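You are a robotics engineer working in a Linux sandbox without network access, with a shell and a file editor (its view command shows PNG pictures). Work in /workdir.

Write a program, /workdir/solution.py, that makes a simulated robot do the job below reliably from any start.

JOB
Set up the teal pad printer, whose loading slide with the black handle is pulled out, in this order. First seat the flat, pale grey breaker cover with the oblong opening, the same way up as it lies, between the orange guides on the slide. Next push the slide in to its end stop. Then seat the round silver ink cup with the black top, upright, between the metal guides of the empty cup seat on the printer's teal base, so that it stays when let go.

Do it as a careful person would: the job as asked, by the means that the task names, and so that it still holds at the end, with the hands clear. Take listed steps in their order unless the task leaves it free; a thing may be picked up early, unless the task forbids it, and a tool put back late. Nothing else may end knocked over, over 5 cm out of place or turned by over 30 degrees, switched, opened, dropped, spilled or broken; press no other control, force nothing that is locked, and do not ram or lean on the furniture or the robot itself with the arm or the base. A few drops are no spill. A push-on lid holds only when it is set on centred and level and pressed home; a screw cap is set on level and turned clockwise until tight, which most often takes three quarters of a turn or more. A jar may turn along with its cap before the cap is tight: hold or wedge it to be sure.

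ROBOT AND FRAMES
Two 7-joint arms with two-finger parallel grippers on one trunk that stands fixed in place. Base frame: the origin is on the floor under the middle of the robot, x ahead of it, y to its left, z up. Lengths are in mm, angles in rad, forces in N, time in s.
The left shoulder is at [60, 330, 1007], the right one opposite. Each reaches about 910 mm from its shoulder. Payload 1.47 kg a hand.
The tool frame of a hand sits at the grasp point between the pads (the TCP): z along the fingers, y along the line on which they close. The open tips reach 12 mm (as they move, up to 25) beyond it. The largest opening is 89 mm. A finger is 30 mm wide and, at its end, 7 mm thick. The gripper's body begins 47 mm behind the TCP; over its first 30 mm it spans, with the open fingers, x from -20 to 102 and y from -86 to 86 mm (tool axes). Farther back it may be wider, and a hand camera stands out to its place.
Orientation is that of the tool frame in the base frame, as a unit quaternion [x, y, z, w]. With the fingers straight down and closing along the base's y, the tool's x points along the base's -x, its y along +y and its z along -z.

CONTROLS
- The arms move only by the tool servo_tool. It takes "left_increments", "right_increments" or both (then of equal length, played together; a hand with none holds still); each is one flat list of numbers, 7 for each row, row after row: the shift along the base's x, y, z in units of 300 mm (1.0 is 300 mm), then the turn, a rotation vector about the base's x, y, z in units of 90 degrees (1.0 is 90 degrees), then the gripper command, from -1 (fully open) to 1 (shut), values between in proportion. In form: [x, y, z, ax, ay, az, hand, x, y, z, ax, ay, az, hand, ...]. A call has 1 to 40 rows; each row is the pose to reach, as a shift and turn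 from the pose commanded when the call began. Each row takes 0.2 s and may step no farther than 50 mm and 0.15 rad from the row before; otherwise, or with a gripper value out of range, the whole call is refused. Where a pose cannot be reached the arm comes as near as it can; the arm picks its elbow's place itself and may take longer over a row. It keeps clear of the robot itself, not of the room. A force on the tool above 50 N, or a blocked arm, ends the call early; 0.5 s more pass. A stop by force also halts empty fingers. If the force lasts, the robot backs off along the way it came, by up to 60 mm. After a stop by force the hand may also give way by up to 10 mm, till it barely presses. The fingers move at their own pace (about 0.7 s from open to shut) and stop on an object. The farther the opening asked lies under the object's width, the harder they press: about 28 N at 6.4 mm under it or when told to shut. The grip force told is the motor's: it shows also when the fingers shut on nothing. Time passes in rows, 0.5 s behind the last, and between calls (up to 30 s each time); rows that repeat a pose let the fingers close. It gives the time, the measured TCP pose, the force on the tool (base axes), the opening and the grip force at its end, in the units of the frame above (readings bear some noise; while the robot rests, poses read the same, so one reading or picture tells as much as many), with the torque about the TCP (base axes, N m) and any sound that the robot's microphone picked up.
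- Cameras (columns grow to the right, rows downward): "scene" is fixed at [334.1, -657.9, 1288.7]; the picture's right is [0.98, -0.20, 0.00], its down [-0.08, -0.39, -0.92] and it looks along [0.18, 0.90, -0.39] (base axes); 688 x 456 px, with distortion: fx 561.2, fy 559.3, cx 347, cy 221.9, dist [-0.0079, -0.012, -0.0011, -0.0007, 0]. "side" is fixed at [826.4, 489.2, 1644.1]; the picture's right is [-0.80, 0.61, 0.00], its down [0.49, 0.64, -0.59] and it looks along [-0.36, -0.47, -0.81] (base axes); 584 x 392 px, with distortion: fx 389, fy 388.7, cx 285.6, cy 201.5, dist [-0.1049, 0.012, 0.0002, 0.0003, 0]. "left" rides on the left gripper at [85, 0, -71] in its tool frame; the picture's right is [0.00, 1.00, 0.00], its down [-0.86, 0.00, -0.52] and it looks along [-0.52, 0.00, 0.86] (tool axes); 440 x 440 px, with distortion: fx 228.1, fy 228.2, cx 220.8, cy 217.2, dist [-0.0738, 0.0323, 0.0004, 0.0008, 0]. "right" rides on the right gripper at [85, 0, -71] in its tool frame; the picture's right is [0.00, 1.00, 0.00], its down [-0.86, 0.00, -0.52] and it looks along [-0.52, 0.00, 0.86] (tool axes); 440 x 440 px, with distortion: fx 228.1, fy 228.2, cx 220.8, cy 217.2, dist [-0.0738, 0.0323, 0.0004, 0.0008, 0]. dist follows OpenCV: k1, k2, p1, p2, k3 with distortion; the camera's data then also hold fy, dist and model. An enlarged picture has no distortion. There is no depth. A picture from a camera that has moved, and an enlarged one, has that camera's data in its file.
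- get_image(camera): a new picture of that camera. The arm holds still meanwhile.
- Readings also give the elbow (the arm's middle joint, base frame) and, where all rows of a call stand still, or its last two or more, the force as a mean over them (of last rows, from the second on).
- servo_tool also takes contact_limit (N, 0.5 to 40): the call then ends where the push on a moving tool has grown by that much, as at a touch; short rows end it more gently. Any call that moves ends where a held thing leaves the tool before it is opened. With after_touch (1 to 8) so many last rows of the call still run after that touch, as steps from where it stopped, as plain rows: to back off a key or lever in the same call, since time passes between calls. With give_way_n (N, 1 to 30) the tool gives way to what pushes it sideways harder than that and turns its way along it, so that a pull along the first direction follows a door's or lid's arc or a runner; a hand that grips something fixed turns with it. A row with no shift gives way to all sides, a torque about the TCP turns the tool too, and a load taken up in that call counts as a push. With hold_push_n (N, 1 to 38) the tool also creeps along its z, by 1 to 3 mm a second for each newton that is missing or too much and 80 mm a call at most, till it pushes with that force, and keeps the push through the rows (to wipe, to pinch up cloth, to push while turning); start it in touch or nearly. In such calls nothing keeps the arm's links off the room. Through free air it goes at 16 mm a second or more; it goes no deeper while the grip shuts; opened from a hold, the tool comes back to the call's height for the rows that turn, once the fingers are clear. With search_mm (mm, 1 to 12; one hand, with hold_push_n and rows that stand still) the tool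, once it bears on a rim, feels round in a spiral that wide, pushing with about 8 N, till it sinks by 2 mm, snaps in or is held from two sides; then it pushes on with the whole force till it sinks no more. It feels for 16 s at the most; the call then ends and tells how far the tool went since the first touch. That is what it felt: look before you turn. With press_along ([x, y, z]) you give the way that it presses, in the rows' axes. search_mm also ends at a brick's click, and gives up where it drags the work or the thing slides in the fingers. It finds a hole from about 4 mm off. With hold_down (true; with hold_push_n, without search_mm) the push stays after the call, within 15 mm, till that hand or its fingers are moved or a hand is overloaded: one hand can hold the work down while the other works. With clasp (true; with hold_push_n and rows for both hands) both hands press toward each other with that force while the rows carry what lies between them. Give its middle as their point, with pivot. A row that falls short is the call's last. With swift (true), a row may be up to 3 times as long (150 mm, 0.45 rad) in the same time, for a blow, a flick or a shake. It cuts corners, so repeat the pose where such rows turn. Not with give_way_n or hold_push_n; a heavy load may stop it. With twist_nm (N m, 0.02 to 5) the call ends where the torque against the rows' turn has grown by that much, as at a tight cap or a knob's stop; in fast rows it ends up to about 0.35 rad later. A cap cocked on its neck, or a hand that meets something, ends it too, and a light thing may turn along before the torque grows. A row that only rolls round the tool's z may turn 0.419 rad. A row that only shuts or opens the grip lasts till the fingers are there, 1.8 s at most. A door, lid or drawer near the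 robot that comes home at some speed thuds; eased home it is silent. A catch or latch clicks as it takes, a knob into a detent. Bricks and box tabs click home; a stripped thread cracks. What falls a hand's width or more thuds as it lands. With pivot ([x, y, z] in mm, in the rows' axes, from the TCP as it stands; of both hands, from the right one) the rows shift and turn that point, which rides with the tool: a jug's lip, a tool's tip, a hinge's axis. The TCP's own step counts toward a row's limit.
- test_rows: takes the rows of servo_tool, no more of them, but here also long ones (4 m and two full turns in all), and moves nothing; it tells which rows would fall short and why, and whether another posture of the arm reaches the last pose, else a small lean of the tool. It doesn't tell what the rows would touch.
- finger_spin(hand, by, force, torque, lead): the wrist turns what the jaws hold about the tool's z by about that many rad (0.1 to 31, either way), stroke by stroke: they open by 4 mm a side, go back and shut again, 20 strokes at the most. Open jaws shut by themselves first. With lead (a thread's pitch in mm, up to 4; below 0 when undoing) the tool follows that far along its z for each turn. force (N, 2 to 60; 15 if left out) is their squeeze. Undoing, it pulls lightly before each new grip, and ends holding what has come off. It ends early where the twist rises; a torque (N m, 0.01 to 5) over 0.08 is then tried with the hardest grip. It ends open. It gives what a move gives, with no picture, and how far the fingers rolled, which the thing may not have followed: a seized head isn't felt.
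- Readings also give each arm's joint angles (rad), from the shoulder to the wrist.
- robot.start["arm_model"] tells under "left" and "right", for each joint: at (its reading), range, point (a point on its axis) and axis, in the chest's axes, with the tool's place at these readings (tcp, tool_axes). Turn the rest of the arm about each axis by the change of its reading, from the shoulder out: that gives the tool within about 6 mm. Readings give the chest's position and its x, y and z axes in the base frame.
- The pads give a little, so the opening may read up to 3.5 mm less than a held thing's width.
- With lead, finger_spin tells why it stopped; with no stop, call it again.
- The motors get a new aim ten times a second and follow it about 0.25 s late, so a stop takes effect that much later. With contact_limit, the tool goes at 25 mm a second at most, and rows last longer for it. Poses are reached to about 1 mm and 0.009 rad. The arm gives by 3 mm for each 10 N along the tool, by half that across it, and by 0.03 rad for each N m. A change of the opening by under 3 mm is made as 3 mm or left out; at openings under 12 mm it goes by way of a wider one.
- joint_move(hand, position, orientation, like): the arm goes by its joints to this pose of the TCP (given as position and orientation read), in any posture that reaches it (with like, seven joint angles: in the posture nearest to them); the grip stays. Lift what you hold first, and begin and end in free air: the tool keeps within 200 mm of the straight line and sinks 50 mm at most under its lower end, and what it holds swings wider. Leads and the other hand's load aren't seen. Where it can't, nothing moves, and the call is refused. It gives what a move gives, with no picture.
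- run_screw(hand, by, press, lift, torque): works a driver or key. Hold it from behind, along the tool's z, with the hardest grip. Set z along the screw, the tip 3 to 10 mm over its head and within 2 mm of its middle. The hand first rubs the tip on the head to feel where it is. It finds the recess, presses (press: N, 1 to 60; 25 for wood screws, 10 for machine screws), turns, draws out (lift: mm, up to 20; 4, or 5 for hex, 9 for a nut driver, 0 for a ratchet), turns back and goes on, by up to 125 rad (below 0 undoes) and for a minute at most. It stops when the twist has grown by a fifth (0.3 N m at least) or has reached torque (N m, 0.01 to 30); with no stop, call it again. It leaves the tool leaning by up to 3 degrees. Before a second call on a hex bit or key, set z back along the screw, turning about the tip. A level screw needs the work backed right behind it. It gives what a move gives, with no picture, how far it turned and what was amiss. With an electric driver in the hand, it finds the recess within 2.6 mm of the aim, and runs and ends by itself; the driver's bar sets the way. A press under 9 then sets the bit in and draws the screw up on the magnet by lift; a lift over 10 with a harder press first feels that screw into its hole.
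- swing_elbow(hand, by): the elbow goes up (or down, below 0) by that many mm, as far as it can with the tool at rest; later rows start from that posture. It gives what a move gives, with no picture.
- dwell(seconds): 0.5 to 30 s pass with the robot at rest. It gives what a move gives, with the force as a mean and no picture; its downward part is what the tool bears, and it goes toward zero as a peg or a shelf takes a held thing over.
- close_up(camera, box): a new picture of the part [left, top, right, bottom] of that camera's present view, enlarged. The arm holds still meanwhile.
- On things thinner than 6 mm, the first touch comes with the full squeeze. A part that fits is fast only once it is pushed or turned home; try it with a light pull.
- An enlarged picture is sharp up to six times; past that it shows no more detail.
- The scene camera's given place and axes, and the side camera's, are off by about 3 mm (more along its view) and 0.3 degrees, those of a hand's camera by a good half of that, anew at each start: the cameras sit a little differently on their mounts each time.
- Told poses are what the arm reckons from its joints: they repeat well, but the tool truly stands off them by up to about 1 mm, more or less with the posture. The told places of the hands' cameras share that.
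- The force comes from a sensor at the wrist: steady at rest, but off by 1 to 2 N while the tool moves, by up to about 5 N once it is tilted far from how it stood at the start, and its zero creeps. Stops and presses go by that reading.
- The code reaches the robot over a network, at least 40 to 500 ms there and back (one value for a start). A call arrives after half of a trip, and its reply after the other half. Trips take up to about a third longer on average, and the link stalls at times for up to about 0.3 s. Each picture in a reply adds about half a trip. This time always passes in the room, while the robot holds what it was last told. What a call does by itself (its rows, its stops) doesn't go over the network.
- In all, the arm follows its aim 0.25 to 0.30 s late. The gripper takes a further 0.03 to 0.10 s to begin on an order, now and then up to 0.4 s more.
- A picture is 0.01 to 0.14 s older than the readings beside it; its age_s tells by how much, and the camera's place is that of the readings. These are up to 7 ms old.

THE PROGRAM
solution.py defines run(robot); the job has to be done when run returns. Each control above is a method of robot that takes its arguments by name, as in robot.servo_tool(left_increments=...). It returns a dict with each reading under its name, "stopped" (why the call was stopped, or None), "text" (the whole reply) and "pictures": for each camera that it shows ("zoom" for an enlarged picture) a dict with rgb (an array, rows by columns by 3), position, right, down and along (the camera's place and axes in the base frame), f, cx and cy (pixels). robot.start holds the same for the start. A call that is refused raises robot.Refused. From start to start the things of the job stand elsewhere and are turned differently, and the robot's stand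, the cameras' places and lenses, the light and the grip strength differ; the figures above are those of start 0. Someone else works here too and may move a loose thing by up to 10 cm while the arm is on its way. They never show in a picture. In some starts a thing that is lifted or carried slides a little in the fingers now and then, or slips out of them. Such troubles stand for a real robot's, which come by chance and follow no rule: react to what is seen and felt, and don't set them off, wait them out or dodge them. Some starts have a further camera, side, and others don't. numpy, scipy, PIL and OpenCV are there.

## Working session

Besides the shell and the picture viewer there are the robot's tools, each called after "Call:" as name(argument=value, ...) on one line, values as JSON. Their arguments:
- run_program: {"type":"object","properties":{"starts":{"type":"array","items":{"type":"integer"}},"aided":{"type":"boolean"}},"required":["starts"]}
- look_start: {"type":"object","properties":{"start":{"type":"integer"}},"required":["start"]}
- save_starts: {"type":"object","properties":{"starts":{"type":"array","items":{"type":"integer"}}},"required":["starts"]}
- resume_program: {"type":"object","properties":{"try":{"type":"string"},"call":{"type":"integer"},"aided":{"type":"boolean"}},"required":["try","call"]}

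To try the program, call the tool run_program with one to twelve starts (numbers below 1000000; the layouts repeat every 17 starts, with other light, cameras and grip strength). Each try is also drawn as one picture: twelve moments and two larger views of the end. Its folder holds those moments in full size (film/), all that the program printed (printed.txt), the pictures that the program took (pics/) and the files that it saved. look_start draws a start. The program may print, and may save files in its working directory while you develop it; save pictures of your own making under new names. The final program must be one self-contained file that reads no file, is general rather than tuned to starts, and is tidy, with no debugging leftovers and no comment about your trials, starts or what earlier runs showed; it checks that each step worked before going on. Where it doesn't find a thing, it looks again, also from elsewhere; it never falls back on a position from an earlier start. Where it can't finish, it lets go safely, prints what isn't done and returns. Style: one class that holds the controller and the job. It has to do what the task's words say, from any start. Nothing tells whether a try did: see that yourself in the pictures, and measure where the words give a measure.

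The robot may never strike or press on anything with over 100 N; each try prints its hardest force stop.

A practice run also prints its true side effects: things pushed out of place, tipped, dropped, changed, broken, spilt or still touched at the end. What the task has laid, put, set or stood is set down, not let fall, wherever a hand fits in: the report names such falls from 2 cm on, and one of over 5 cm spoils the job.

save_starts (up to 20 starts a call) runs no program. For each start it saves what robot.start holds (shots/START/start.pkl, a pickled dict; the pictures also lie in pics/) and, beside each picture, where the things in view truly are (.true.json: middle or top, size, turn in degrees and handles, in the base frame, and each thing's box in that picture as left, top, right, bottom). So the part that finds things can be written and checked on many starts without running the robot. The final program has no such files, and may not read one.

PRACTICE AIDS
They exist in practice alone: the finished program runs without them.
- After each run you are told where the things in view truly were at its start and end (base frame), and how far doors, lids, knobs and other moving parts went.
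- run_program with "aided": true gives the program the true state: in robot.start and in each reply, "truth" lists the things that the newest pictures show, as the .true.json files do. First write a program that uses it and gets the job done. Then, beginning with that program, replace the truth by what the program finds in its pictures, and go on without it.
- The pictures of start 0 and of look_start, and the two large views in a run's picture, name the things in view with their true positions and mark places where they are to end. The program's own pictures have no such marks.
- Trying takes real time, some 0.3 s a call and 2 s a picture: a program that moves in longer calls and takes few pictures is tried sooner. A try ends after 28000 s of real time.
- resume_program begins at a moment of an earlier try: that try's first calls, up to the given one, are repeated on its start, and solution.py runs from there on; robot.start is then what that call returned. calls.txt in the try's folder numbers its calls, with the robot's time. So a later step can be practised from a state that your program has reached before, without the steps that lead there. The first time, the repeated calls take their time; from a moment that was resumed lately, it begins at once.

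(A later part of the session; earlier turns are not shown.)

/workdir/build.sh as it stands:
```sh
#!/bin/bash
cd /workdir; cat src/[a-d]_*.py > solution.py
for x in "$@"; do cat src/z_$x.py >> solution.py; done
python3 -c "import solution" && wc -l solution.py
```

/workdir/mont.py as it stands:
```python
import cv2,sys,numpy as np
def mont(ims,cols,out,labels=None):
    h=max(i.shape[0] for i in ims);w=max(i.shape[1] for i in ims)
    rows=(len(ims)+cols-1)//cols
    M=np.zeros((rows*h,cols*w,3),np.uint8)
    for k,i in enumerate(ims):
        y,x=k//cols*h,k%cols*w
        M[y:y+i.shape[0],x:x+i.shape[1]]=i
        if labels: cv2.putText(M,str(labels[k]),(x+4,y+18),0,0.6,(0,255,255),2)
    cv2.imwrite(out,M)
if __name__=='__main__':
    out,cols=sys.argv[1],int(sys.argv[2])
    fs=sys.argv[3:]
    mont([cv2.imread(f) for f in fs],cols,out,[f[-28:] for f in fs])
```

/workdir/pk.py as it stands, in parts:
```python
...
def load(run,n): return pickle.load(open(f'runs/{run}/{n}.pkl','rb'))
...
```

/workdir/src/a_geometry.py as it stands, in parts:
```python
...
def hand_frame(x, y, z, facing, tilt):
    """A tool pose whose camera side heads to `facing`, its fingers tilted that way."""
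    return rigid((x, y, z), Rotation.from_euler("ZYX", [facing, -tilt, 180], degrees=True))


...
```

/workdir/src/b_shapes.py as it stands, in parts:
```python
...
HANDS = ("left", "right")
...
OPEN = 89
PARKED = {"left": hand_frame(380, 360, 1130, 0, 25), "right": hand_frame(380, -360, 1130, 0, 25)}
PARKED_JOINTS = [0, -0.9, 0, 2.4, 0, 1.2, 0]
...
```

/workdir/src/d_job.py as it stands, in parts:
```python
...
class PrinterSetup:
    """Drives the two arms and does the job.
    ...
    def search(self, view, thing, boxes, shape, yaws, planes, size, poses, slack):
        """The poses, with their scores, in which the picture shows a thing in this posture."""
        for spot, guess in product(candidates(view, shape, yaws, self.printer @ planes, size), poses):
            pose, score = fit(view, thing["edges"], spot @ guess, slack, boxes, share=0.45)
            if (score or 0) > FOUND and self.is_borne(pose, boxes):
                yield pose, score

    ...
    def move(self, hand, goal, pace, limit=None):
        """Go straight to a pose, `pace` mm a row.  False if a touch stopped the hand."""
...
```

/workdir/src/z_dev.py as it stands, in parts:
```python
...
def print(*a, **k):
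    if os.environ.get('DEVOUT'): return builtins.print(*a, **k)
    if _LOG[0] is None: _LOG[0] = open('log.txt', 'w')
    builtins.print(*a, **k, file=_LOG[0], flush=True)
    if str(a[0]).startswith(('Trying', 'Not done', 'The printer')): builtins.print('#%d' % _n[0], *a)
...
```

Call:
run_program(starts=[36,39,35,37,38,40,41,42])

```text
start 36: the program ran to its end; ended at 119 s after 52 calls; force stops 0; side effects: none; picture: runs/020_start36/film.png
truly, at the start (base frame, mm): blank breaker cover middle [574.0, -308.0, 830.0], turned 14.0 degrees; pad printer fixture top [640.0, -6.0, 876.0], turned -90.0 degrees; pad printer loading slide middle [605.0, -6.0, 872.0], slid to 130.0 (shut 0.0, open 130.0); ink cup middle [483.0, -82.0, 848.0], turned -92.0 degrees; ink cup seat top [780.0, 200.0, 870.0], turned -90.0 degrees; pad printer power switch middle [675.0, -146.0, 905.0], turned to 0.0 degrees (shut 0.0, open 90.0); pad printer print button middle [681.0, -234.0, 905.0], slid to -0.0 (shut 0.0, open 2.0)
truly, at the end (base frame, mm): blank breaker cover middle [529.0, -248.0, 830.0], turned 180.0 degrees; pad printer fixture top [640.0, -6.0, 876.0], turned -90.0 degrees; pad printer loading slide middle [605.0, -6.0, 872.0], slid to 129.9 (shut 0.0, open 130.0); ink cup middle [483.0, -82.0, 848.0], turned -92.0 degrees; ink cup seat top [780.0, 200.0, 870.0], turned -90.0 degrees; lens cloth middle [554.0, 498.0, 821.0], its own corners [[476.0, 561.0, 824.0], [491.0, 424.0, 821.0], [628.0, 436.0, 824.0], [613.0, 573.0, 821.0]], 100% lying open; pad printer print button middle [681.0, -234.0, 905.0], slid to -0.0 (shut 0.0, open 2.0); pad printer power switch middle [675.0, -146.0, 905.0], turned to 0.0 degrees (shut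 0.0, open 90.0); thirty-two amp unmarked breaker handle middle [741.0, 313.0, 893.0], turned to -18.0 degrees (shut -18.0, open 18.0); hundred twenty-five amp unmarked breaker handle middle [741.0, 423.0, 893.0], turned to -18.0 degrees (shut -18.0, open 18.0)
truly, parts that move: pad printer loading slide slides from 0 (shut) to 130 (open) mm: 130 at the start, 129.9 to 130 on the way, 129.9 at the end; pad printer power switch turns from 0 (shut) to 90 (open) degrees: 0 at the start, 0 to 0 on the way, 0 at the end; pad printer print button slides from 0 (shut) to 2 (open) mm: -0 at the start, -0 to -0 on the way, -0 at the end; pad printer printing pad slides from 0 (shut) to 70 (open) mm: -0 at the start, -0 to -0 on the way, -0 at the end; thirty-two amp unmarked breaker handle turns from -18 (shut) to 18 (open) degrees: -18 at the start, -18 to -18 on the way, -18 at the end; hundred twenty-five amp unmarked breaker handle turns from -18 (shut) to 18 (open) degrees: -18 at the start, -18 to -18 on the way, -18 at the end
#21 Trying to seat the breaker cover: practice drop of breaker cover
#41 Trying to seat the breaker cover: it found no way there; nothing moved
#41 Trying to seat the breaker cover: it found no way there; nothing moved
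#41 Trying to seat the breaker cover: it found no way there; nothing moved
#41 Trying to seat the breaker cover: it found no way there; nothing moved
#41 Trying to seat the breaker cover: it found no way there; nothing moved
#41 Trying to seat the breaker cover: it found no way there; nothing moved
#41 Trying to seat the breaker cover: it found no way there; nothing moved
#41 Trying to seat the breaker cover: it found no way there; nothing moved
#41 Trying to seat the breaker cover: it found no way there; nothing moved
#41 Trying to seat the breaker cover: it found no way there; nothing moved
#41 Trying to seat the breaker cover: it found no way there; nothing moved
#41 Not done: seat the breaker cover; push the slide in; seat the ink cup

start 39: the program ran to its end; ended at 502 s after 265 calls; force stops 0; side effects: none; picture: runs/020_start39/film.png
truly, at the start (base frame, mm): blank breaker cover middle [541.0, -315.0, 830.0], turned -177.0 degrees; pad printer fixture top [640.0, 44.0, 876.0], turned -90.0 degrees; pad printer loading slide middle [605.0, 44.0, 872.0], slid to 130.0 (shut 0.0, open 130.0); ink cup middle [508.0, 177.0, 848.0], turned -29.0 degrees; ink cup seat top [780.0, 250.0, 870.0], turned -90.0 degrees; pad printer power switch middle [675.0, -96.0, 905.0], turned to 0.0 degrees (shut 0.0, open 90.0); pad printer print button middle [681.0, -184.0, 905.0], slid to -0.0 (shut 0.0, open 2.0)
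truly, at the end (base frame, mm): blank breaker cover middle [773.0, 44.0, 886.0], turned 180.0 degrees; pad printer fixture top [770.0, 44.0, 876.0], turned -90.0 degrees; pad printer loading slide middle [735.0, 44.0, 872.0], slid to -0.0 (shut 0.0, open 130.0); ink cup middle [615.0, 248.0, 848.0], turned -149.0 degrees; ink cup seat top [780.0, 250.0, 870.0], turned -90.0 degrees; lens cloth middle [554.0, 548.0, 821.0], its own corners [[476.0, 611.0, 824.0], [491.0, 474.0, 821.0], [628.0, 486.0, 824.0], [613.0, 623.0, 821.0]], 100% lying open; pad printer print button middle [681.0, -184.0, 905.0], slid to -0.0 (shut 0.0, open 2.0)
truly, parts that move: pad printer loading slide slides from 0 (shut) to 130 (open) mm: 130 at the start, -0 to 130 on the way, -0 at the end; pad printer power switch turns from 0 (shut) to 90 (open) degrees: 0 at the start, 0 to 0 on the way, 0 at the end; pad printer print button slides from 0 (shut) to 2 (open) mm: -0 at the start, -0 to -0 on the way, -0 at the end; pad printer printing pad slides from 0 (shut) to 70 (open) mm: -0 at the start, -0 to -0 on the way, -0 at the end; thirty-two amp unmarked breaker handle turns from -18 (shut) to 18 (open) degrees: -18 at the start, -18 to -18 on the way, -18 at the end; hundred twenty-five amp unmarked breaker handle turns from -18 (shut) to 18 (open) degrees: -18 at the start, -18 to -18 on the way, -18 at the end
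#21 Trying to seat the breaker cover: the breaker cover slipped out of the fingers
#34 Trying to seat the breaker cover: the breaker cover slipped out of the fingers
#49 Trying to seat the breaker cover: practice drop of breaker cover
#108 Trying to seat the ink cup: practice drop of ink cup
#123 Trying to seat the ink cup: the ink cup is nowhere to be seen
#137 Trying to seat the ink cup: the ink cup is nowhere to be seen
#151 Trying to seat the ink cup: the ink cup is nowhere to be seen
#165 Trying to seat the ink cup: the ink cup is nowhere to be seen
#180 Trying to seat the ink cup: the ink cup is nowhere to be seen
#194 Trying to seat the ink cup: the ink cup is nowhere to be seen
#208 Trying to seat the ink cup: the ink cup is nowhere to be seen
#222 Trying to seat the ink cup: the ink cup is nowhere to be seen
#236 Trying to seat the ink cup: the ink cup is nowhere to be seen
#250 Trying to seat the ink cup: the ink cup is nowhere to be seen
#264 Trying to seat the ink cup: the ink cup is nowhere to be seen
#265 Not done: seat the ink cup

start 35: the program ran to its end; ended at 324 s after 133 calls; force stops 0; side effects: none; picture: runs/020_start35/film.png
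truly, at the start (base frame, mm): blank breaker cover middle [636.0, -225.0, 830.0], turned -17.0 degrees; pad printer fixture top [690.0, 95.0, 876.0], turned -90.0 degrees; pad printer loading slide middle [655.0, 95.0, 872.0], slid to 130.0 (shut 0.0, open 130.0); ink cup middle [574.0, 378.0, 848.0], turned 154.0 degrees; ink cup seat top [830.0, 300.0, 870.0], turned -90.0 degrees
truly, at the end (base frame, mm): blank breaker cover middle [820.0, 95.0, 886.0], turned 0.0 degrees; pad printer fixture top [820.0, 95.0, 876.0], turned -90.0 degrees; pad printer loading slide middle [785.0, 95.0, 872.0], slid to -0.0 (shut 0.0, open 130.0); ink cup middle [829.0, 300.0, 898.0], turned -170.0 degrees; ink cup seat top [830.0, 300.0, 870.0], turned -90.0 degrees; lens cloth middle [604.0, 598.0, 821.0], its own corners [[526.0, 661.0, 824.0], [541.0, 524.0, 821.0], [678.0, 536.0, 824.0], [663.0, 673.0, 821.0]], 100% lying open
truly, parts that move: pad printer loading slide slides from 0 (shut) to 130 (open) mm: 130 at the start, -0 to 130 on the way, -0 at the end; pad printer power switch turns from 0 (shut) to 90 (open) degrees: 0 at the start, 0 to 0 on the way, 0 at the end; pad printer print button slides from 0 (shut) to 2 (open) mm: -0 at the start, -0 to -0 on the way, -0 at the end; pad printer printing pad slides from 0 (shut) to 70 (open) mm: -0 at the start, -0 to -0 on the way, -0 at the end; thirty-two amp unmarked breaker handle turns from -18 (shut) to 18 (open) degrees: -18 at the start, -18 to -18 on the way, -18 at the end; hundred twenty-five amp unmarked breaker handle turns from -18 (shut) to 18 (open) degrees: -18 at the start, -18 to -18 on the way, -18 at the end; sixty-three amp breaker handle turns from -18 (shut) to 18 (open) degrees: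 -18 at the start, -18 to -18 on the way, -18 at the end
#28 Trying to seat the breaker cover: a finger touched something on its way round the breaker cover
#41 Trying to seat the breaker cover: practice drop of breaker cover
#59 Trying to seat the breaker cover: the breaker cover stopped 5 mm over its place
#92 Trying to seat the ink cup: practice drop of ink cup
#133 The printer is set up.

start 37: the program ran to its end; ended at 474 s after 254 calls; force stops 0; side effects: none; picture: runs/020_start37/film.png
truly, at the start (base frame, mm): blank breaker cover middle [543.0, -93.0, 830.0], turned 122.0 degrees; pad printer fixture top [640.0, 44.0, 876.0], turned -90.0 degrees; pad printer loading slide middle [605.0, 44.0, 872.0], slid to 130.0 (shut 0.0, open 130.0); ink cup middle [493.0, 371.0, 848.0], turned 4.0 degrees; ink cup seat top [780.0, 250.0, 870.0], turned -90.0 degrees; pad printer power switch middle [675.0, -96.0, 905.0], turned to 0.0 degrees (shut 0.0, open 90.0); pad printer print button middle [681.0, -184.0, 905.0], slid to -0.0 (shut 0.0, open 2.0); pad printer printing pad middle [770.0, 80.0, 1000.0], slid to -0.0 (shut 0.0, open 70.0)
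truly, at the end (base frame, mm): blank breaker cover middle [771.0, 44.0, 886.0], turned 0.0 degrees; pad printer loading slide middle [735.0, 44.0, 872.0], slid to -0.0 (shut 0.0, open 130.0); ink cup middle [606.0, 267.0, 848.0], turned 138.0 degrees; ink cup seat top [780.0, 250.0, 870.0], turned -90.0 degrees; lens cloth middle [554.0, 548.0, 821.0], its own corners [[476.0, 611.0, 824.0], [491.0, 474.0, 821.0], [628.0, 486.0, 824.0], [613.0, 623.0, 821.0]], 100% lying open; pad printer print button middle [681.0, -184.0, 905.0], slid to -0.0 (shut 0.0, open 2.0); thirty-two amp unmarked breaker handle middle [741.0, 368.0, 893.0], turned to -18.0 degrees (shut -18.0, open 18.0); hundred twenty-five amp unmarked breaker handle middle [741.0, 478.0, 893.0], turned to -18.0 degrees (shut -18.0, open 18.0)
truly, parts that move: pad printer loading slide slides from 0 (shut) to 130 (open) mm: 130 at the start, -0 to 130 on the way, -0 at the end; pad printer power switch turns from 0 (shut) to 90 (open) degrees: 0 at the start, 0 to 0 on the way, 0 at the end; pad printer print button slides from 0 (shut) to 2 (open) mm: -0 at the start, -0 to -0 on the way, -0 at the end; pad printer printing pad slides from 0 (shut) to 70 (open) mm: -0 at the start, -0 to -0 on the way, -0 at the end; thirty-two amp unmarked breaker handle turns from -18 (shut) to 18 (open) degrees: -18 at the start, -18 to -18 on the way, -18 at the end; hundred twenty-five amp unmarked breaker handle turns from -18 (shut) to 18 (open) degrees: -18 at the start, -18 to -18 on the way, -18 at the end; laser marker mark button slides from 0 (shut) to 2 (open) mm: -0 at the start, -0 to -0 on the way, -0 at the end; sixty-three amp breaker handle turns from -18 (shut) to 18 (open) degrees: -18 at the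 start, -18 to -18 on the way, -18 at the end
#37 Trying to seat the breaker cover: practice drop of breaker cover
#96 Trying to seat the ink cup: practice drop of ink cup
#112 Trying to seat the ink cup: the ink cup is nowhere to be seen
#126 Trying to seat the ink cup: the ink cup is nowhere to be seen
#140 Trying to seat the ink cup: the ink cup is nowhere to be seen
#155 Trying to seat the ink cup: the ink cup is nowhere to be seen
#169 Trying to seat the ink cup: the ink cup is nowhere to be seen
#183 Trying to seat the ink cup: the ink cup is nowhere to be seen
#197 Trying to seat the ink cup: the ink cup is nowhere to be seen
#211 Trying to seat the ink cup: the ink cup is nowhere to be seen
#225 Trying to seat the ink cup: the ink cup is nowhere to be seen
#239 Trying to seat the ink cup: the ink cup is nowhere to be seen
#253 Trying to seat the ink cup: the ink cup is nowhere to be seen
#254 Not done: seat the ink cup

start 38: the program ran to its end; ended at 483 s after 260 calls; force stops 0; side effects: none; picture: runs/020_start38/film.png
truly, at the start (base frame, mm): blank breaker cover middle [618.0, -102.0, 830.0], turned -41.0 degrees; pad printer fixture top [690.0, 94.0, 876.0], turned -90.0 degrees; pad printer loading slide middle [655.0, 94.0, 872.0], slid to 130.0 (shut 0.0, open 130.0); ink cup middle [539.0, 353.0, 848.0], turned -5.0 degrees; ink cup seat top [830.0, 300.0, 870.0], turned -90.0 degrees
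truly, at the end (base frame, mm): blank breaker cover middle [820.0, 94.0, 886.0], turned -178.0 degrees; pad printer fixture top [820.0, 94.0, 876.0], turned -90.0 degrees; pad printer loading slide middle [785.0, 94.0, 872.0], slid to -0.0 (shut 0.0, open 130.0); ink cup middle [648.0, 297.0, 848.0], turned 179.0 degrees; ink cup seat top [830.0, 300.0, 870.0], turned -90.0 degrees; lens cloth middle [604.0, 598.0, 821.0], its own corners [[526.0, 661.0, 824.0], [541.0, 524.0, 821.0], [678.0, 536.0, 824.0], [663.0, 673.0, 821.0]], 100% lying open
truly, parts that move: pad printer loading slide slides from 0 (shut) to 130 (open) mm: 130 at the start, -0 to 130 on the way, -0 at the end; pad printer power switch turns from 0 (shut) to 90 (open) degrees: 0 at the start, 0 to 0 on the way, 0 at the end; pad printer print button slides from 0 (shut) to 2 (open) mm: -0 at the start, -0 to -0 on the way, -0 at the end; pad printer printing pad slides from 0 (shut) to 70 (open) mm: -0 at the start, -0 to -0 on the way, -0 at the end; thirty-two amp unmarked breaker handle turns from -18 (shut) to 18 (open) degrees: -18 at the start, -18 to -18 on the way, -18 at the end; hundred twenty-five amp unmarked breaker handle turns from -18 (shut) to 18 (open) degrees: -18 at the start, -18 to -18 on the way, -18 at the end; sixty-three amp breaker handle turns from -18 (shut) to 18 (open) degrees: -18 at the start, -18 to -18 on the way, -18 at the end
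#34 Trying to seat the breaker cover: practice drop of breaker cover
#102 Trying to seat the ink cup: practice drop of ink cup
#118 Trying to seat the ink cup: the ink cup is nowhere to be seen
#132 Trying to seat the ink cup: the ink cup is nowhere to be seen
#146 Trying to seat the ink cup: the ink cup is nowhere to be seen
#160 Trying to seat the ink cup: the ink cup is nowhere to be seen
#174 Trying to seat the ink cup: the ink cup is nowhere to be seen
#189 Trying to seat the ink cup: the ink cup is nowhere to be seen
#203 Trying to seat the ink cup: the ink cup is nowhere to be seen
#217 Trying to seat the ink cup: the ink cup is nowhere to be seen
#231 Trying to seat the ink cup: the ink cup is nowhere to be seen
#245 Trying to seat the ink cup: the ink cup is nowhere to be seen
#259 Trying to seat the ink cup: the ink cup is nowhere to be seen
#260 Not done: seat the ink cup

start 40: the program ran to its end; ended at 282 s after 110 calls; force stops 0; side effects: none; picture: runs/020_start40/film.png
truly, at the start (base frame, mm): blank breaker cover middle [549.0, -189.0, 830.0], turned 71.0 degrees; pad printer fixture top [640.0, 44.0, 876.0], turned -90.0 degrees; pad printer loading slide middle [605.0, 44.0, 872.0], slid to 130.0 (shut 0.0, open 130.0); ink cup middle [552.0, 392.0, 848.0], turned 103.0 degrees; ink cup seat top [780.0, 250.0, 870.0], turned -90.0 degrees; pad printer power switch middle [675.0, -96.0, 905.0], turned to 0.0 degrees (shut 0.0, open 90.0); pad printer print button middle [681.0, -184.0, 905.0], slid to -0.0 (shut 0.0, open 2.0)
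truly, at the end (base frame, mm): blank breaker cover middle [770.0, 44.0, 886.0], turned -178.0 degrees; pad printer fixture top [770.0, 44.0, 876.0], turned -90.0 degrees; pad printer loading slide middle [735.0, 44.0, 872.0], slid to -0.0 (shut 0.0, open 130.0); ink cup middle [781.0, 250.0, 898.0], turned 99.0 degrees; ink cup seat top [780.0, 250.0, 870.0], turned -90.0 degrees; lens cloth middle [554.0, 548.0, 821.0], its own corners [[476.0, 611.0, 824.0], [491.0, 474.0, 821.0], [628.0, 486.0, 824.0], [613.0, 623.0, 821.0]], 100% lying open; pad printer print button middle [681.0, -184.0, 905.0], slid to -0.0 (shut 0.0, open 2.0); thirty-two amp unmarked breaker handle middle [741.0, 387.0, 893.0], turned to -18.0 degrees (shut -18.0, open 18.0)
truly, parts that move: pad printer loading slide slides from 0 (shut) to 130 (open) mm: 130 at the start, -0 to 130 on the way, -0 at the end; pad printer power switch turns from 0 (shut) to 90 (open) degrees: 0 at the start, 0 to 0 on the way, 0 at the end; pad printer print button slides from 0 (shut) to 2 (open) mm: -0 at the start, -0 to -0 on the way, -0 at the end; pad printer printing pad slides from 0 (shut) to 70 (open) mm: -0 at the start, -0 to -0 on the way, -0 at the end; thirty-two amp unmarked breaker handle turns from -18 (shut) to 18 (open) degrees: -18 at the start, -18 to -18 on the way, -18 at the end; hundred twenty-five amp unmarked breaker handle turns from -18 (shut) to 18 (open) degrees: -18 at the start, -18 to -18 on the way, -18 at the end; sixty-three amp breaker handle turns from -18 (shut) to 18 (open) degrees: -18 at the start, -18 to -18 on the way, -18 at the end
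#20 Trying to seat the breaker cover: practice drop of breaker cover
#62 Trying to seat the ink cup: practice drop of ink cup
#90 Trying to seat the ink cup: the ink cup slipped out of the fingers
#110 The printer is set up.

start 41: the program ran to its end; ended at 309 s after 133 calls; force stops 0; side effects: none; picture: runs/020_start41/film.png
truly, at the start (base frame, mm): blank breaker cover middle [547.0, -177.0, 830.0], turned 126.0 degrees; pad printer fixture top [640.0, -5.0, 876.0], turned -90.0 degrees; pad printer loading slide middle [605.0, -5.0, 872.0], slid to 130.0 (shut 0.0, open 130.0); ink cup middle [486.0, 224.0, 848.0], turned -66.0 degrees; ink cup seat top [780.0, 200.0, 870.0], turned -90.0 degrees; pad printer power switch middle [675.0, -146.0, 905.0], turned to 0.0 degrees (shut 0.0, open 90.0); pad printer print button middle [681.0, -234.0, 905.0], slid to -0.0 (shut 0.0, open 2.0); pad printer printing pad middle [770.0, 30.0, 1000.0], slid to -0.0 (shut 0.0, open 70.0)
truly, at the end (base frame, mm): blank breaker cover middle [770.0, -7.0, 886.0], turned -180.0 degrees; pad printer fixture top [770.0, -5.0, 876.0], turned -90.0 degrees; pad printer loading slide middle [735.0, -5.0, 872.0], slid to -0.0 (shut 0.0, open 130.0); ink cup middle [527.0, 181.0, 848.0], turned 130.0 degrees; ink cup seat top [780.0, 200.0, 870.0], turned -90.0 degrees; lens cloth middle [554.0, 498.0, 821.0], its own corners [[476.0, 561.0, 824.0], [491.0, 424.0, 821.0], [628.0, 436.0, 824.0], [613.0, 573.0, 821.0]], 100% lying open; pad printer print button middle [681.0, -234.0, 905.0], slid to -0.0 (shut 0.0, open 2.0); pad printer power switch middle [675.0, -146.0, 905.0], turned to 0.0 degrees (shut 0.0, open 90.0); thirty-two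 amp unmarked breaker handle middle [741.0, 309.0, 893.0], turned to -18.0 degrees (shut -18.0, open 18.0); hundred twenty-five amp unmarked breaker handle middle [741.0, 419.0, 893.0], turned to -18.0 degrees (shut -18.0, open 18.0)
truly, parts that move: pad printer loading slide slides from 0 (shut) to 130 (open) mm: 130 at the start, -0 to 130 on the way, -0 at the end; pad printer power switch turns from 0 (shut) to 90 (open) degrees: 0 at the start, 0 to 0 on the way, 0 at the end; pad printer print button slides from 0 (shut) to 2 (open) mm: -0 at the start, -0 to -0 on the way, -0 at the end; pad printer printing pad slides from 0 (shut) to 70 (open) mm: -0 at the start, -0 to -0 on the way, -0 at the end; thirty-two amp unmarked breaker handle turns from -18 (shut) to 18 (open) degrees: -18 at the start, -18 to -18 on the way, -18 at the end; hundred twenty-five amp unmarked breaker handle turns from -18 (shut) to 18 (open) degrees: -18 at the start, -18 to -18 on the way, -18 at the end; sixty-three amp breaker handle turns from -18 (shut) to 18 (open) degrees: -18 at the start, -18 to -18 on the way, -18 at the end
#13 Trying to seat the breaker cover: a finger touched something on its way round the breaker cover
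#41 Trying to seat the breaker cover: practice drop of breaker cover
#100 Trying to seat the ink cup: practice drop of ink cup
#114 Trying to seat the ink cup: the left arm fell short
#115 Trying to seat the ink cup: the left arm fell short
#124 Trying to seat the ink cup: it found no way there; nothing moved
#124 Trying to seat the ink cup: it found no way there; nothing moved
#124 Trying to seat the ink cup: it found no way there; nothing moved
#124 Trying to seat the ink cup: it found no way there; nothing moved
#124 Trying to seat the ink cup: it found no way there; nothing moved
#124 Trying to seat the ink cup: it found no way there; nothing moved
#124 Trying to seat the ink cup: it found no way there; nothing moved
#124 Trying to seat the ink cup: it found no way there; nothing moved
#124 Trying to seat the ink cup: it found no way there; nothing moved
#124 Not done: seat the ink cup

start 42: the program ran to its end; ended at 286 s after 125 calls; force stops 0; side effects: none; picture: runs/020_start42/film.png
truly, at the start (base frame, mm): blank breaker cover middle [562.0, -128.0, 830.0], turned -4.0 degrees; pad printer fixture top [640.0, -6.0, 876.0], turned -90.0 degrees; pad printer loading slide middle [605.0, -6.0, 872.0], slid to 130.0 (shut 0.0, open 130.0); ink cup middle [575.0, 229.0, 848.0], turned -112.0 degrees; ink cup seat top [780.0, 200.0, 870.0], turned -90.0 degrees; pad printer power switch middle [675.0, -146.0, 905.0], turned to 0.0 degrees (shut 0.0, open 90.0); pad printer print button middle [681.0, -234.0, 905.0], slid to -0.0 (shut 0.0, open 2.0)
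truly, at the end (base frame, mm): blank breaker cover middle [770.0, -6.0, 886.0], turned 180.0 degrees; pad printer fixture top [770.0, -6.0, 876.0], turned -90.0 degrees; pad printer loading slide middle [735.0, -6.0, 872.0], slid to 0.1 (shut 0.0, open 130.0); ink cup middle [781.0, 200.0, 898.0], turned 120.0 degrees; ink cup seat top [780.0, 200.0, 870.0], turned -90.0 degrees; lens cloth middle [554.0, 498.0, 821.0], its own corners [[476.0, 561.0, 824.0], [491.0, 424.0, 821.0], [628.0, 436.0, 824.0], [613.0, 573.0, 821.0]], 100% lying open; pad printer print button middle [681.0, -234.0, 905.0], slid to -0.0 (shut 0.0, open 2.0); pad printer power switch middle [675.0, -146.0, 905.0], turned to 0.0 degrees (shut 0.0, open 90.0); thirty-two amp unmarked breaker handle middle [741.0, 357.0, 893.0], turned to -18.0 degrees (shut -18.0, open 18.0); hundred twenty-five amp unmarked breaker handle middle [741.0, 467.0, 893.0], turned to -18.0 degrees (shut -18.0, open 18.0)
truly, parts that move: pad printer loading slide slides from 0 (shut) to 130 (open) mm: 130 at the start, 0.1 to 130 on the way, 0.1 at the end; pad printer power switch turns from 0 (shut) to 90 (open) degrees: 0 at the start, 0 to 0 on the way, 0 at the end; pad printer print button slides from 0 (shut) to 2 (open) mm: -0 at the start, -0 to -0 on the way, -0 at the end; pad printer printing pad slides from 0 (shut) to 70 (open) mm: -0 at the start, -0 to -0 on the way, -0 at the end; thirty-two amp unmarked breaker handle turns from -18 (shut) to 18 (open) degrees: -18 at the start, -18 to -18 on the way, -18 at the end; hundred twenty-five amp unmarked breaker handle turns from -18 (shut) to 18 (open) degrees: -18 at the start, -18 to -18 on the way, -18 at the end; sixty-three amp breaker handle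 turns from -18 (shut) to 18 (open) degrees: -18 at the start, -18 to -18 on the way, -18 at the end
#20 Trying to seat the breaker cover: practice drop of breaker cover
#82 Trying to seat the ink cup: practice drop of ink cup
#125 The printer is set up.
```

```bash
cd /workdir && for r in 39 37 38; do sed -n '/DROP ink/,$p' runs/020_start$r/log.txt | grep -E "DROP|look|survey" | head -7 | cut -c1-150; done; python3 - <<'EOF'
import re,pickle,cv2,numpy as np
from mont import mont
ims=[]
for r in (39,37,38):
    t=open(f'runs/020_start{r}/log.txt').read(); t=t[t.index('DROP ink'):]
    n=int(re.search(r'look (\d+)',t).group(1))
    ims.append(np.ascontiguousarray(pickle.load(open(f'runs/020_start{r}/look{n:02d}.pkl','rb'))[0]['rgb'][:,:,::-1]))
mont(ims,3,'v/a.png')
EOF
for r in 36 41; do grep -B14 -m1 "found no way" runs/020_start$r/log.txt | grep -E "^  #|Trying" | cut -c1-170; done
```

```text
DROP ink cup [ 65. 197.  24.]
  #109 look 25 left
survey [] unknown: ['ink cup']  K[15 | 62 55 51 49 48 46] 1.1s
  #110 look 26 right
survey [] unknown: ['ink cup']  K[23 | 64 42 40 38 37 36] 1.0s
  #112 look 27 left
survey [] unknown: ['ink cup']  K[22 | 50 44 43 43 43 40] 0.9s
DROP ink cup [ 59. 206.  17.]
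  #97 look 25 left
survey [] unknown: ['ink cup']  K[15 | 56 50 48 48 44 43] 0.8s
  #98 look 26 right
survey [] unknown: ['ink cup']  K[31 | 48 46 43 42 41 37] 0.9s
  #100 look 27 left
survey [] unknown: ['ink cup']  K[22 | 61 59 40 39 39 37] 0.9s
DROP ink cup [ 43. 206.  18.]
  #103 look 23 left
survey [] unknown: ['ink cup']  K[18 | 56 55 49 49 49 46] 1.0s
  #104 look 24 right
survey [] unknown: ['ink cup']  K[29 | 51 48 48 48 43 40] 1.2s
  #106 look 25 left
survey [] unknown: ['ink cup']  K[21 | 57 50 46 46 39 39] 0.9s
  #33  90.1s r n13 ( 405.4 -314.3  856.1 | f  90.4 t 54.5) err 1.5 0.003  w74.8 F [-1.7, 1.0, 0.5] J [2.0, -0.8, -2.4, 2.0, -2.8, -1.0, 0.9] e1183  
  #34  92.3s r n8 ( 529.5 -313.0  857.8 | f  90.6 t 54.1) err 1.1 0.009  w74.8 F [-2.0, 1.1, 0.2] J [2.4, -1.0, -2.5, 1.4, -2.8, -1.2, 1.1] e1117  
  #35 look 10 right
  #36  94.6s r n3 ( 528.3 -315.5  857.2 | f  90.0 t 56.4) err 0.6 0.004  w74.8 F [-1.9, 1.2, 0.5] J [2.4, -1.1, -2.5, 1.4, -2.8, -1.2, 1.1] e1110  
  #37  96.5s r n10 ( 528.6 -315.5  848.9 | f  90.1 t 56.4) err 11.8 0.005 4 w74.8 F [-2.0, 1.1, 1.7] J [2.4, -1.1, -2.5, 1.3, -2.8, -1.2, 1.1] e1106 stopped in row 6 (rig
  #38  98.0s r n3 ( 528.6 -315.5  848.9 | f  90.1 t 56.4) err 0.0 0.000  w85.2 F [-2.0, 1.3, 1.3] J [2.4, -1.1, -2.5, 1.3, -2.8, -1.2, 1.1] e1106  
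  #39  99.9s r n6 ( 528.5 -338.6  864.2 | f  90.0 t 56.4) err 0.3 0.003  w85.2 F [-1.9, 1.2, 1.1] J [2.3, -1.1, -2.5, 1.3, -2.8, -1.3, 1.1] e1108  
  #40 look 11 right
  #41 106.2s r n19 ( 380.0 -360.0 1130.2 | f  -0.2 t 25.0) err 0.2 0.004  w85.2 F [0.2, 0.0, 0.4] J [1.6, 0.7, -2.4, 2.0, -2.4, -1.4, 2.2] e1256  
Trying to seat the breaker cover: it found no way there; nothing moved
  #116 267.9s l n11 ( 524.6  175.5  874.4 | f-104.9 t 33.1) err 0.6 0.003  w60.0 F [1.5, -0.3, -1.5] J [1.2, 1.4, -1.6, 1.3, -2.3, -1.4, 1.2] e1059  
  #117 look 27 left
  #118 270.4s l n2 ( 524.9  175.3  873.5 | f-105.0 t 33.0) err 0.5 0.001  w60.0 F [1.5, -0.3, -1.5] J [1.2, 1.4, -1.6, 1.3, -2.3, -1.4, 1.2] e1059  
  #119 272.4s l n9 ( 525.0  175.2  861.6 | f-105.0 t 33.0) err 7.7 0.001 4 w60.0 F [1.3, -0.3, -1.3] J [1.2, 1.4, -1.6, 1.3, -2.3, -1.4, 1.2] e1054 stopped in row 7 (left
  #120 274.2s l n3 ( 525.1  175.5  862.1 | f-105.0 t 33.0) err 0.6 0.000  w70.4 F [1.2, -0.2, 0.7] J [1.2, 1.4, -1.6, 1.3, -2.3, -1.4, 1.2] e1054  
  #121 277.2s l n12 ( 516.1  143.0  914.3 | f-105.0 t 33.0) err 0.3 0.000  w70.4 F [1.5, -0.3, 0.5] J [1.2, 1.4, -1.6, 1.2, -2.3, -1.5, 1.3] e1071  
  #122 look 28 left
  #123 285.2s l n21 ( 402.7  323.5 1094.3 | f -17.2 t 15.5) err 0.4 0.008  w70.4 F [0.9, -0.3, 0.6] J [1.4, 0.6, -2.1, 1.9, -2.4, -1.5, 2.1] e1258  
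  #124 286.8s l n5 ( 379.6  360.4 1129.8 | f  -0.2 t 24.8) err 0.6 0.005  w70.4 F [1.1, -0.5, 0.4] J [1.5, 0.7, -2.4, 2.0, -2.3, -1.5, 2.2] e1251  
Trying to seat the ink cup: it found no way there; nothing moved
```

View /workdir/v/a.png

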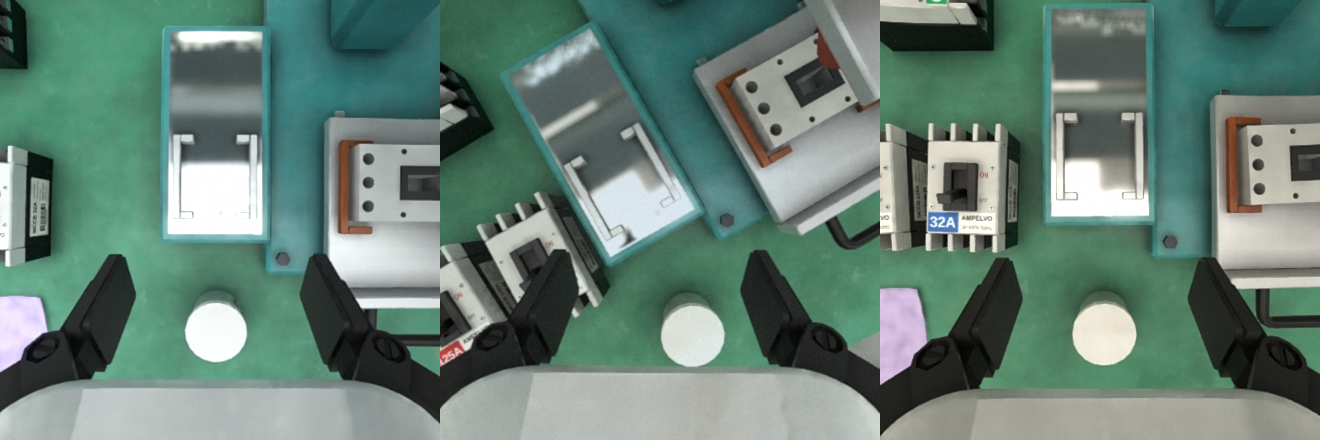

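```bash
cd /workdir && sed -n '/DROP/,/#34/p' runs/020_start36/log.txt | grep -E "^  #|^grip|^route" | cut -c1-175; sed -n '/DROP ink/,/#115/p' runs/020_start41/log.txt | grep -E "^  #|^grip|^route" | cut -c1-175
cat > src/z_exp.py <<'EOF'


def run(robot):
    s = PrinterSetup(robot); h = 'right'
    s.opening = {k: min(OPEN, round(s.state[k + '_grip_width'] + 0.4)) for k in HANDS}
    J = lambda: np.round(s.state[h + '_joint angles'], 2).tolist()
    def jm(pose, like):
        try:
            kw = {} if like is None else dict(like=like)
            s.state.update(robot.joint_move(hand=h, position=pose[:3, 3].tolist(), orientation=Rotation.from_matrix(pose[:3, :3]).as_quat().tolist(), **kw))
            builtins.print('ok', like, J(), round(s.state['clock'])); return True
        except robot.Refused as e:
            builtins.print('refused', like, e); return False
    builtins.print(J())
    for x, z, tilt in ((380, 1130, 25), (450, 1130, 50), (450, 1130, 70), (450, 1200, 90), (500, 1250, 110)):
        pose = hand_frame(x, -360, z, 0, tilt)
        s.move(h, pose, 30); builtins.print('at', x, z, tilt, J())
        if jm(pose, PARKED_JOINTS) and s.state[h + '_joint angles'][5] > -0.3 or jm(PARKED[h], PARKED_JOINTS): break
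    s.move(h, PARKED[h], 30); builtins.print('end', J())
EOF
./build.sh dev exp; tail -3 runs/020_start36/calls.txt | cut -c1-200; sed -n 39,44p runs/020_start36/calls.txt | cut -c1-120
```

```text
  #20  54.9s r n5 ( 583.6 -132.3  931.7 | f  90.3 t 15.1) err 0.2 0.000  w88.8 F [-0.2, 0.2, 0.3] J [0.9, 0.3, -0.7, 1.8, 0.5, 1.1, -1.6] e1268  
  #21  56.8s r n6 ( 583.8 -132.3 1002.0 | f  90.1 t 15.1) err 0.4 0.003  w88.8 F [-0.4, 0.1, 0.4] J [0.9, 0.3, -0.7, 1.7, 0.5, 1.2, -1.5] e1276  
  #22 look 7 right
grip 272 right (  -0.0  -66.4   25.9 | f  90.0 t 55.0) ( 600.6  -77.3  920.5 | f -90.2 t 19.1) 0.8s
route right [('( 535.8 -132.2 1002.0 | f  90.1 t 15.1)', 18), ('( 601.0  -54.4  986.7 | f -90.2 t 19.1)', 33)] 0.3s
  #23  62.1s r n3 ( 535.3 -131.3 1001.7 | f  90.2 t 15.1) err 1.1 0.001  w88.8 F [-0.2, 0.2, 0.3] J [1.0, 0.1, -0.7, 1.9, 0.3, 1.1, -1.4] e1296  
  #24  67.0s r n21 ( 583.9  -75.0  990.9 | f -43.5 t 18.0) err 0.8 0.005  w88.8 F [0.7, -0.4, 0.2] J [1.2, 0.4, -0.8, 1.6, -0.0, 1.1, 1.2] e1263  
  #25  69.3s r n8 ( 601.4  -54.3  986.3 | f -90.4 t 19.3) err 0.5 0.004  w88.8 F [1.3, -0.5, -0.6] J [1.0, 0.8, -0.8, 1.0, 0.2, 1.6, 1.9] e1184  
  #26 look 8 right
grip 266 right (  -0.0  -66.4   25.9 | f  90.0 t 55.0) ( 599.7  -81.1  920.8 | f -90.2 t 19.1) 0.7s
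  #27  71.6s r n2 ( 599.9  -58.4  987.0 | f -90.3 t 19.3) err 0.3 0.008  w88.8 F [1.0, -0.4, -0.4] J [1.0, 0.8, -0.8, 1.1, 0.2, 1.6, 1.9] e1187  
  #28  76.0s r n19 ( 598.9  -81.2  920.9 | f -89.9 t 18.6) err 0.8 0.012 4 w88.8 F [1.2, -0.5, -0.6] J [1.1, 0.8, -0.9, 1.3, 0.2, 1.4, 1.9] e1196  
  #29 look 9 right
  #30  78.2s r n3 ( 598.9  -81.1  921.0 | f -89.9 t 18.6) err 0.1 0.002  w74.8 F [1.1, -0.4, -0.5] J [1.1, 0.8, -0.9, 1.3, 0.2, 1.4, 1.9] e1196  
  #31  81.1s r n11 ( 599.7  -81.2  957.9 | f -89.9 t 18.5) err 0.8 0.003 10 w74.8 F [1.3, -0.5, -1.3] J [1.1, 0.7, -0.9, 1.3, 0.2, 1.5, 1.9] e1201  
route right [('( 404.4 -313.6  856.9 | f  90.4 t 54.4)', 16), ('( 529.4 -313.7  856.9 | f  90.4 t 54.4)', 22)] 0.5s
  #32  86.8s r n21 ( 476.5 -225.8  894.7 | f  22.6 t 41.3) err 1.3 0.008  w74.8 F [-0.3, 0.8, 0.4] J [1.3, -0.5, -1.3, 2.6, -1.9, 0.1, 1.3] e1269  
  #33  90.1s r n13 ( 405.4 -314.3  856.1 | f  90.4 t 54.5) err 1.5 0.003  w74.8 F [-1.7, 1.0, 0.5] J [2.0, -0.8, -2.4, 2.0, -2.8, -1.0, 0.9] e1183  
  #34  92.3s r n8 ( 529.5 -313.0  857.8 | f  90.6 t 54.1) err 1.1 0.009  w74.8 F [-2.0, 1.1, 0.2] J [2.4, -1.0, -2.5, 1.4, -2.8, -1.2, 1.1] e1117  
  #99 213.4s l n5 ( 682.4  203.6  920.3 | f  15.2 t 29.9) err 0.1 0.000  w88.8 F [0.6, -0.7, 0.5] J [-0.2, 0.4, 0.5, 1.9, -0.8, 0.6, 1.1] e1260  
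  #100 215.2s l n6 ( 682.4  204.4  990.7 | f  15.2 t 29.9) err 0.9 0.000  w88.8 F [0.8, -0.8, 0.4] J [-0.3, 0.3, 0.6, 1.8, -0.7, 0.7, 1.0] e1274  
  #101 look 24 left
grip 183 left (   6.0    0.0   38.0 | f   0.0 t 30.0) ( 640.1  172.2  857.8 | f  -1.0 t 64.7) 6.4s
  #102 224.7s l n3 ( 682.4  204.2  990.4 | f  15.2 t 29.9) err 0.4 0.000  w81.6 F [0.8, -0.7, 0.4] J [-0.3, 0.3, 0.6, 1.8, -0.7, 0.7, 1.0] e1274  
route left [('( 576.9  173.7  887.7 | f  -1.0 t 64.7)', 27)] 0.0s
  #103 227.2s l n9 ( 576.6  173.4  888.4 | f  -1.2 t 64.6) err 0.8 0.005  w81.6 F [0.4, -1.0, 0.6] J [-0.1, 0.1, 0.5, 2.4, -2.5, 0.6, 2.7] e1292  
  #104 look 25 left
grip 188 left (   6.0    0.0   38.0 | f   0.0 t 30.0) ( 640.1  173.5  856.3 | f  -1.3 t 64.8) 5.0s
  #105 233.4s l n2 ( 577.5  175.0  886.4 | f  -1.2 t 64.8) err 0.9 0.007  w81.6 F [0.4, -1.3, 0.6] J [-0.1, 0.1, 0.5, 2.4, -2.5, 0.6, 2.7] e1291  
  #106 237.8s l n19 ( 639.7  173.2  855.9 | f  -1.1 t 64.7) err 0.6 0.005 4 w81.6 F [0.2, -1.0, 0.6] J [-0.1, 0.4, 0.4, 2.2, -2.6, 0.6, 2.7] e1261  
  #107 look 26 left
  #108 239.8s l n3 ( 639.7  173.7  855.9 | f  -1.1 t 65.0) err 0.5 0.006  w60.0 F [-0.1, -0.7, 1.0] J [-0.1, 0.4, 0.4, 2.2, -2.6, 0.6, 2.7] e1261  
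  #109 242.6s l n11 ( 639.5  173.8  892.8 | f  -1.1 t 65.0) err 0.2 0.000 10 w60.0 F [0.4, -0.9, -1.3] J [-0.1, 0.3, 0.4, 2.2, -2.5, 0.6, 2.6] e1274  
route left [('( 591.5  173.9  892.8 | f  -1.1 t 65.0)', 11), ('( 591.5  173.9  892.8 | f-150.0 t 33.0)', 27), ('( 639.5  173.8  934.0 | f-150.0 t 33.0)', 31), ('( 769.7  195.5
  #110 249.0s l n4 ( 591.8  173.4  892.6 | f  -1.1 t 65.0) err 0.6 0.000  w60.0 F [0.3, -1.1, -1.4] J [-0.1, 0.2, 0.5, 2.4, -2.5, 0.6, 2.7] e1288  
  #111 253.8s l n21 ( 591.4  173.8  893.1 | f -83.4 t 10.5) err 0.5 0.003  w60.0 F [0.5, -0.4, -1.9] J [0.2, 0.9, -0.1, 0.9, -2.9, -1.3, 1.8] e1144  
  #112 258.0s l n18 ( 591.2  174.3  893.0 | f-149.9 t 33.2) err 0.6 0.010  w60.0 F [1.3, -0.5, -1.6] J [1.2, 0.9, -1.2, 1.5, -2.7, -0.8, 0.6] e1176  
  #113 259.7s l n5 ( 639.7  173.7  933.5 | f-149.9 t 32.8) err 0.5 0.004  w60.0 F [1.1, -0.5, -1.6] J [1.0, 1.0, -1.1, 1.1, -2.6, -1.0, 0.6] e1153  
  #114 261.6s l n8 ( 694.3  183.6  933.9 | f-150.1 t 32.9) err 76.3 0.006  w60.0 F [1.5, -0.7, -1.2] J [0.6, 1.3, -1.4, 0.5, -2.2, -1.3, 0.6] e1087  
route left [('( 769.7  195.5  934.0 | f-150.0 t 33.0)', 22)] 0.2s
  #115 263.7s l n5 ( 695.0  183.9  934.2 | f-150.0 t 33.1) err 75.6 0.005  w60.0 F [1.3, -0.3, -1.2] J [0.6, 1.3, -1.5, 0.5, -2.1, -1.3, 0.7] e1085  
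1163 solution.py
39 99.9 s servo_tool
40 100.1 s get_image
41 106.2 s servo_tool
39 99.9 s servo_tool
40 100.1 s get_image
41 106.2 s servo_tool
```

Call:
resume_program(try="020_start36", call=41)

```text
start 36: the program ran to its end; ended at 115 s after 6 calls; force stops 0; side effects: none; picture: runs/021_start36/film.png
truly, at the start (base frame, mm): blank breaker cover middle [574.0, -308.0, 830.0], turned 14.0 degrees; pad printer fixture top [640.0, -6.0, 876.0], turned -90.0 degrees; pad printer loading slide middle [605.0, -6.0, 872.0], slid to 130.0 (shut 0.0, open 130.0); ink cup middle [483.0, -82.0, 848.0], turned -92.0 degrees; ink cup seat top [780.0, 200.0, 870.0], turned -90.0 degrees; pad printer power switch middle [675.0, -146.0, 905.0], turned to 0.0 degrees (shut 0.0, open 90.0); pad printer print button middle [681.0, -234.0, 905.0], slid to -0.0 (shut 0.0, open 2.0)
truly, at the end (base frame, mm): blank breaker cover middle [529.0, -248.0, 830.0], turned 180.0 degrees; pad printer fixture top [640.0, -6.0, 876.0], turned -90.0 degrees; pad printer loading slide middle [605.0, -6.0, 872.0], slid to 129.9 (shut 0.0, open 130.0); ink cup middle [483.0, -82.0, 848.0], turned -92.0 degrees; ink cup seat top [780.0, 200.0, 870.0], turned -90.0 degrees; lens cloth middle [554.0, 498.0, 821.0], its own corners [[476.0, 561.0, 824.0], [491.0, 424.0, 821.0], [628.0, 436.0, 824.0], [613.0, 573.0, 821.0]], 100% lying open; pad printer print button middle [681.0, -234.0, 905.0], slid to -0.0 (shut 0.0, open 2.0); pad printer power switch middle [675.0, -146.0, 905.0], turned to 0.0 degrees (shut 0.0, open 90.0); thirty-two amp unmarked breaker handle middle [741.0, 313.0, 893.0], turned to -18.0 degrees (shut -18.0, open 18.0); hundred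 twenty-five amp unmarked breaker handle middle [741.0, 423.0, 893.0], turned to -18.0 degrees (shut -18.0, open 18.0)
truly, parts that move: pad printer loading slide slides from 0 (shut) to 130 (open) mm: 130 at the start, 129.9 to 130 on the way, 129.9 at the end; pad printer power switch turns from 0 (shut) to 90 (open) degrees: 0 at the start, 0 to 0 on the way, 0 at the end; pad printer print button slides from 0 (shut) to 2 (open) mm: -0 at the start, -0 to -0 on the way, -0 at the end; pad printer printing pad slides from 0 (shut) to 70 (open) mm: -0 at the start, -0 to -0 on the way, -0 at the end; thirty-two amp unmarked breaker handle turns from -18 (shut) to 18 (open) degrees: -18 at the start, -18 to -18 on the way, -18 at the end; hundred twenty-five amp unmarked breaker handle turns from -18 (shut) to 18 (open) degrees: -18 at the start, -18 to -18 on the way, -18 at the end
[1.55, 0.7, -2.43, 1.99, -2.35, -1.45, 2.2]
at 380 1130 25 [1.55, 0.7, -2.44, 1.99, -2.35, -1.45, 2.19]
refused [0, -0.9, 0, 2.4, 0, 1.2, 0] it found no way there; nothing moved
refused [0, -0.9, 0, 2.4, 0, 1.2, 0] it found no way there; nothing moved
at 450 1130 50 [1.74, 0.75, -2.57, 2.28, -1.97, -1.09, 1.95]
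ok [0, -0.9, 0, 2.4, 0, 1.2, 0] [0.37, -0.97, -0.4, 2.66, -0.6, 0.58, 0.35] 114
end [0.44, -0.95, -0.32, 2.4, -0.36, 1.23, 0.24]
```

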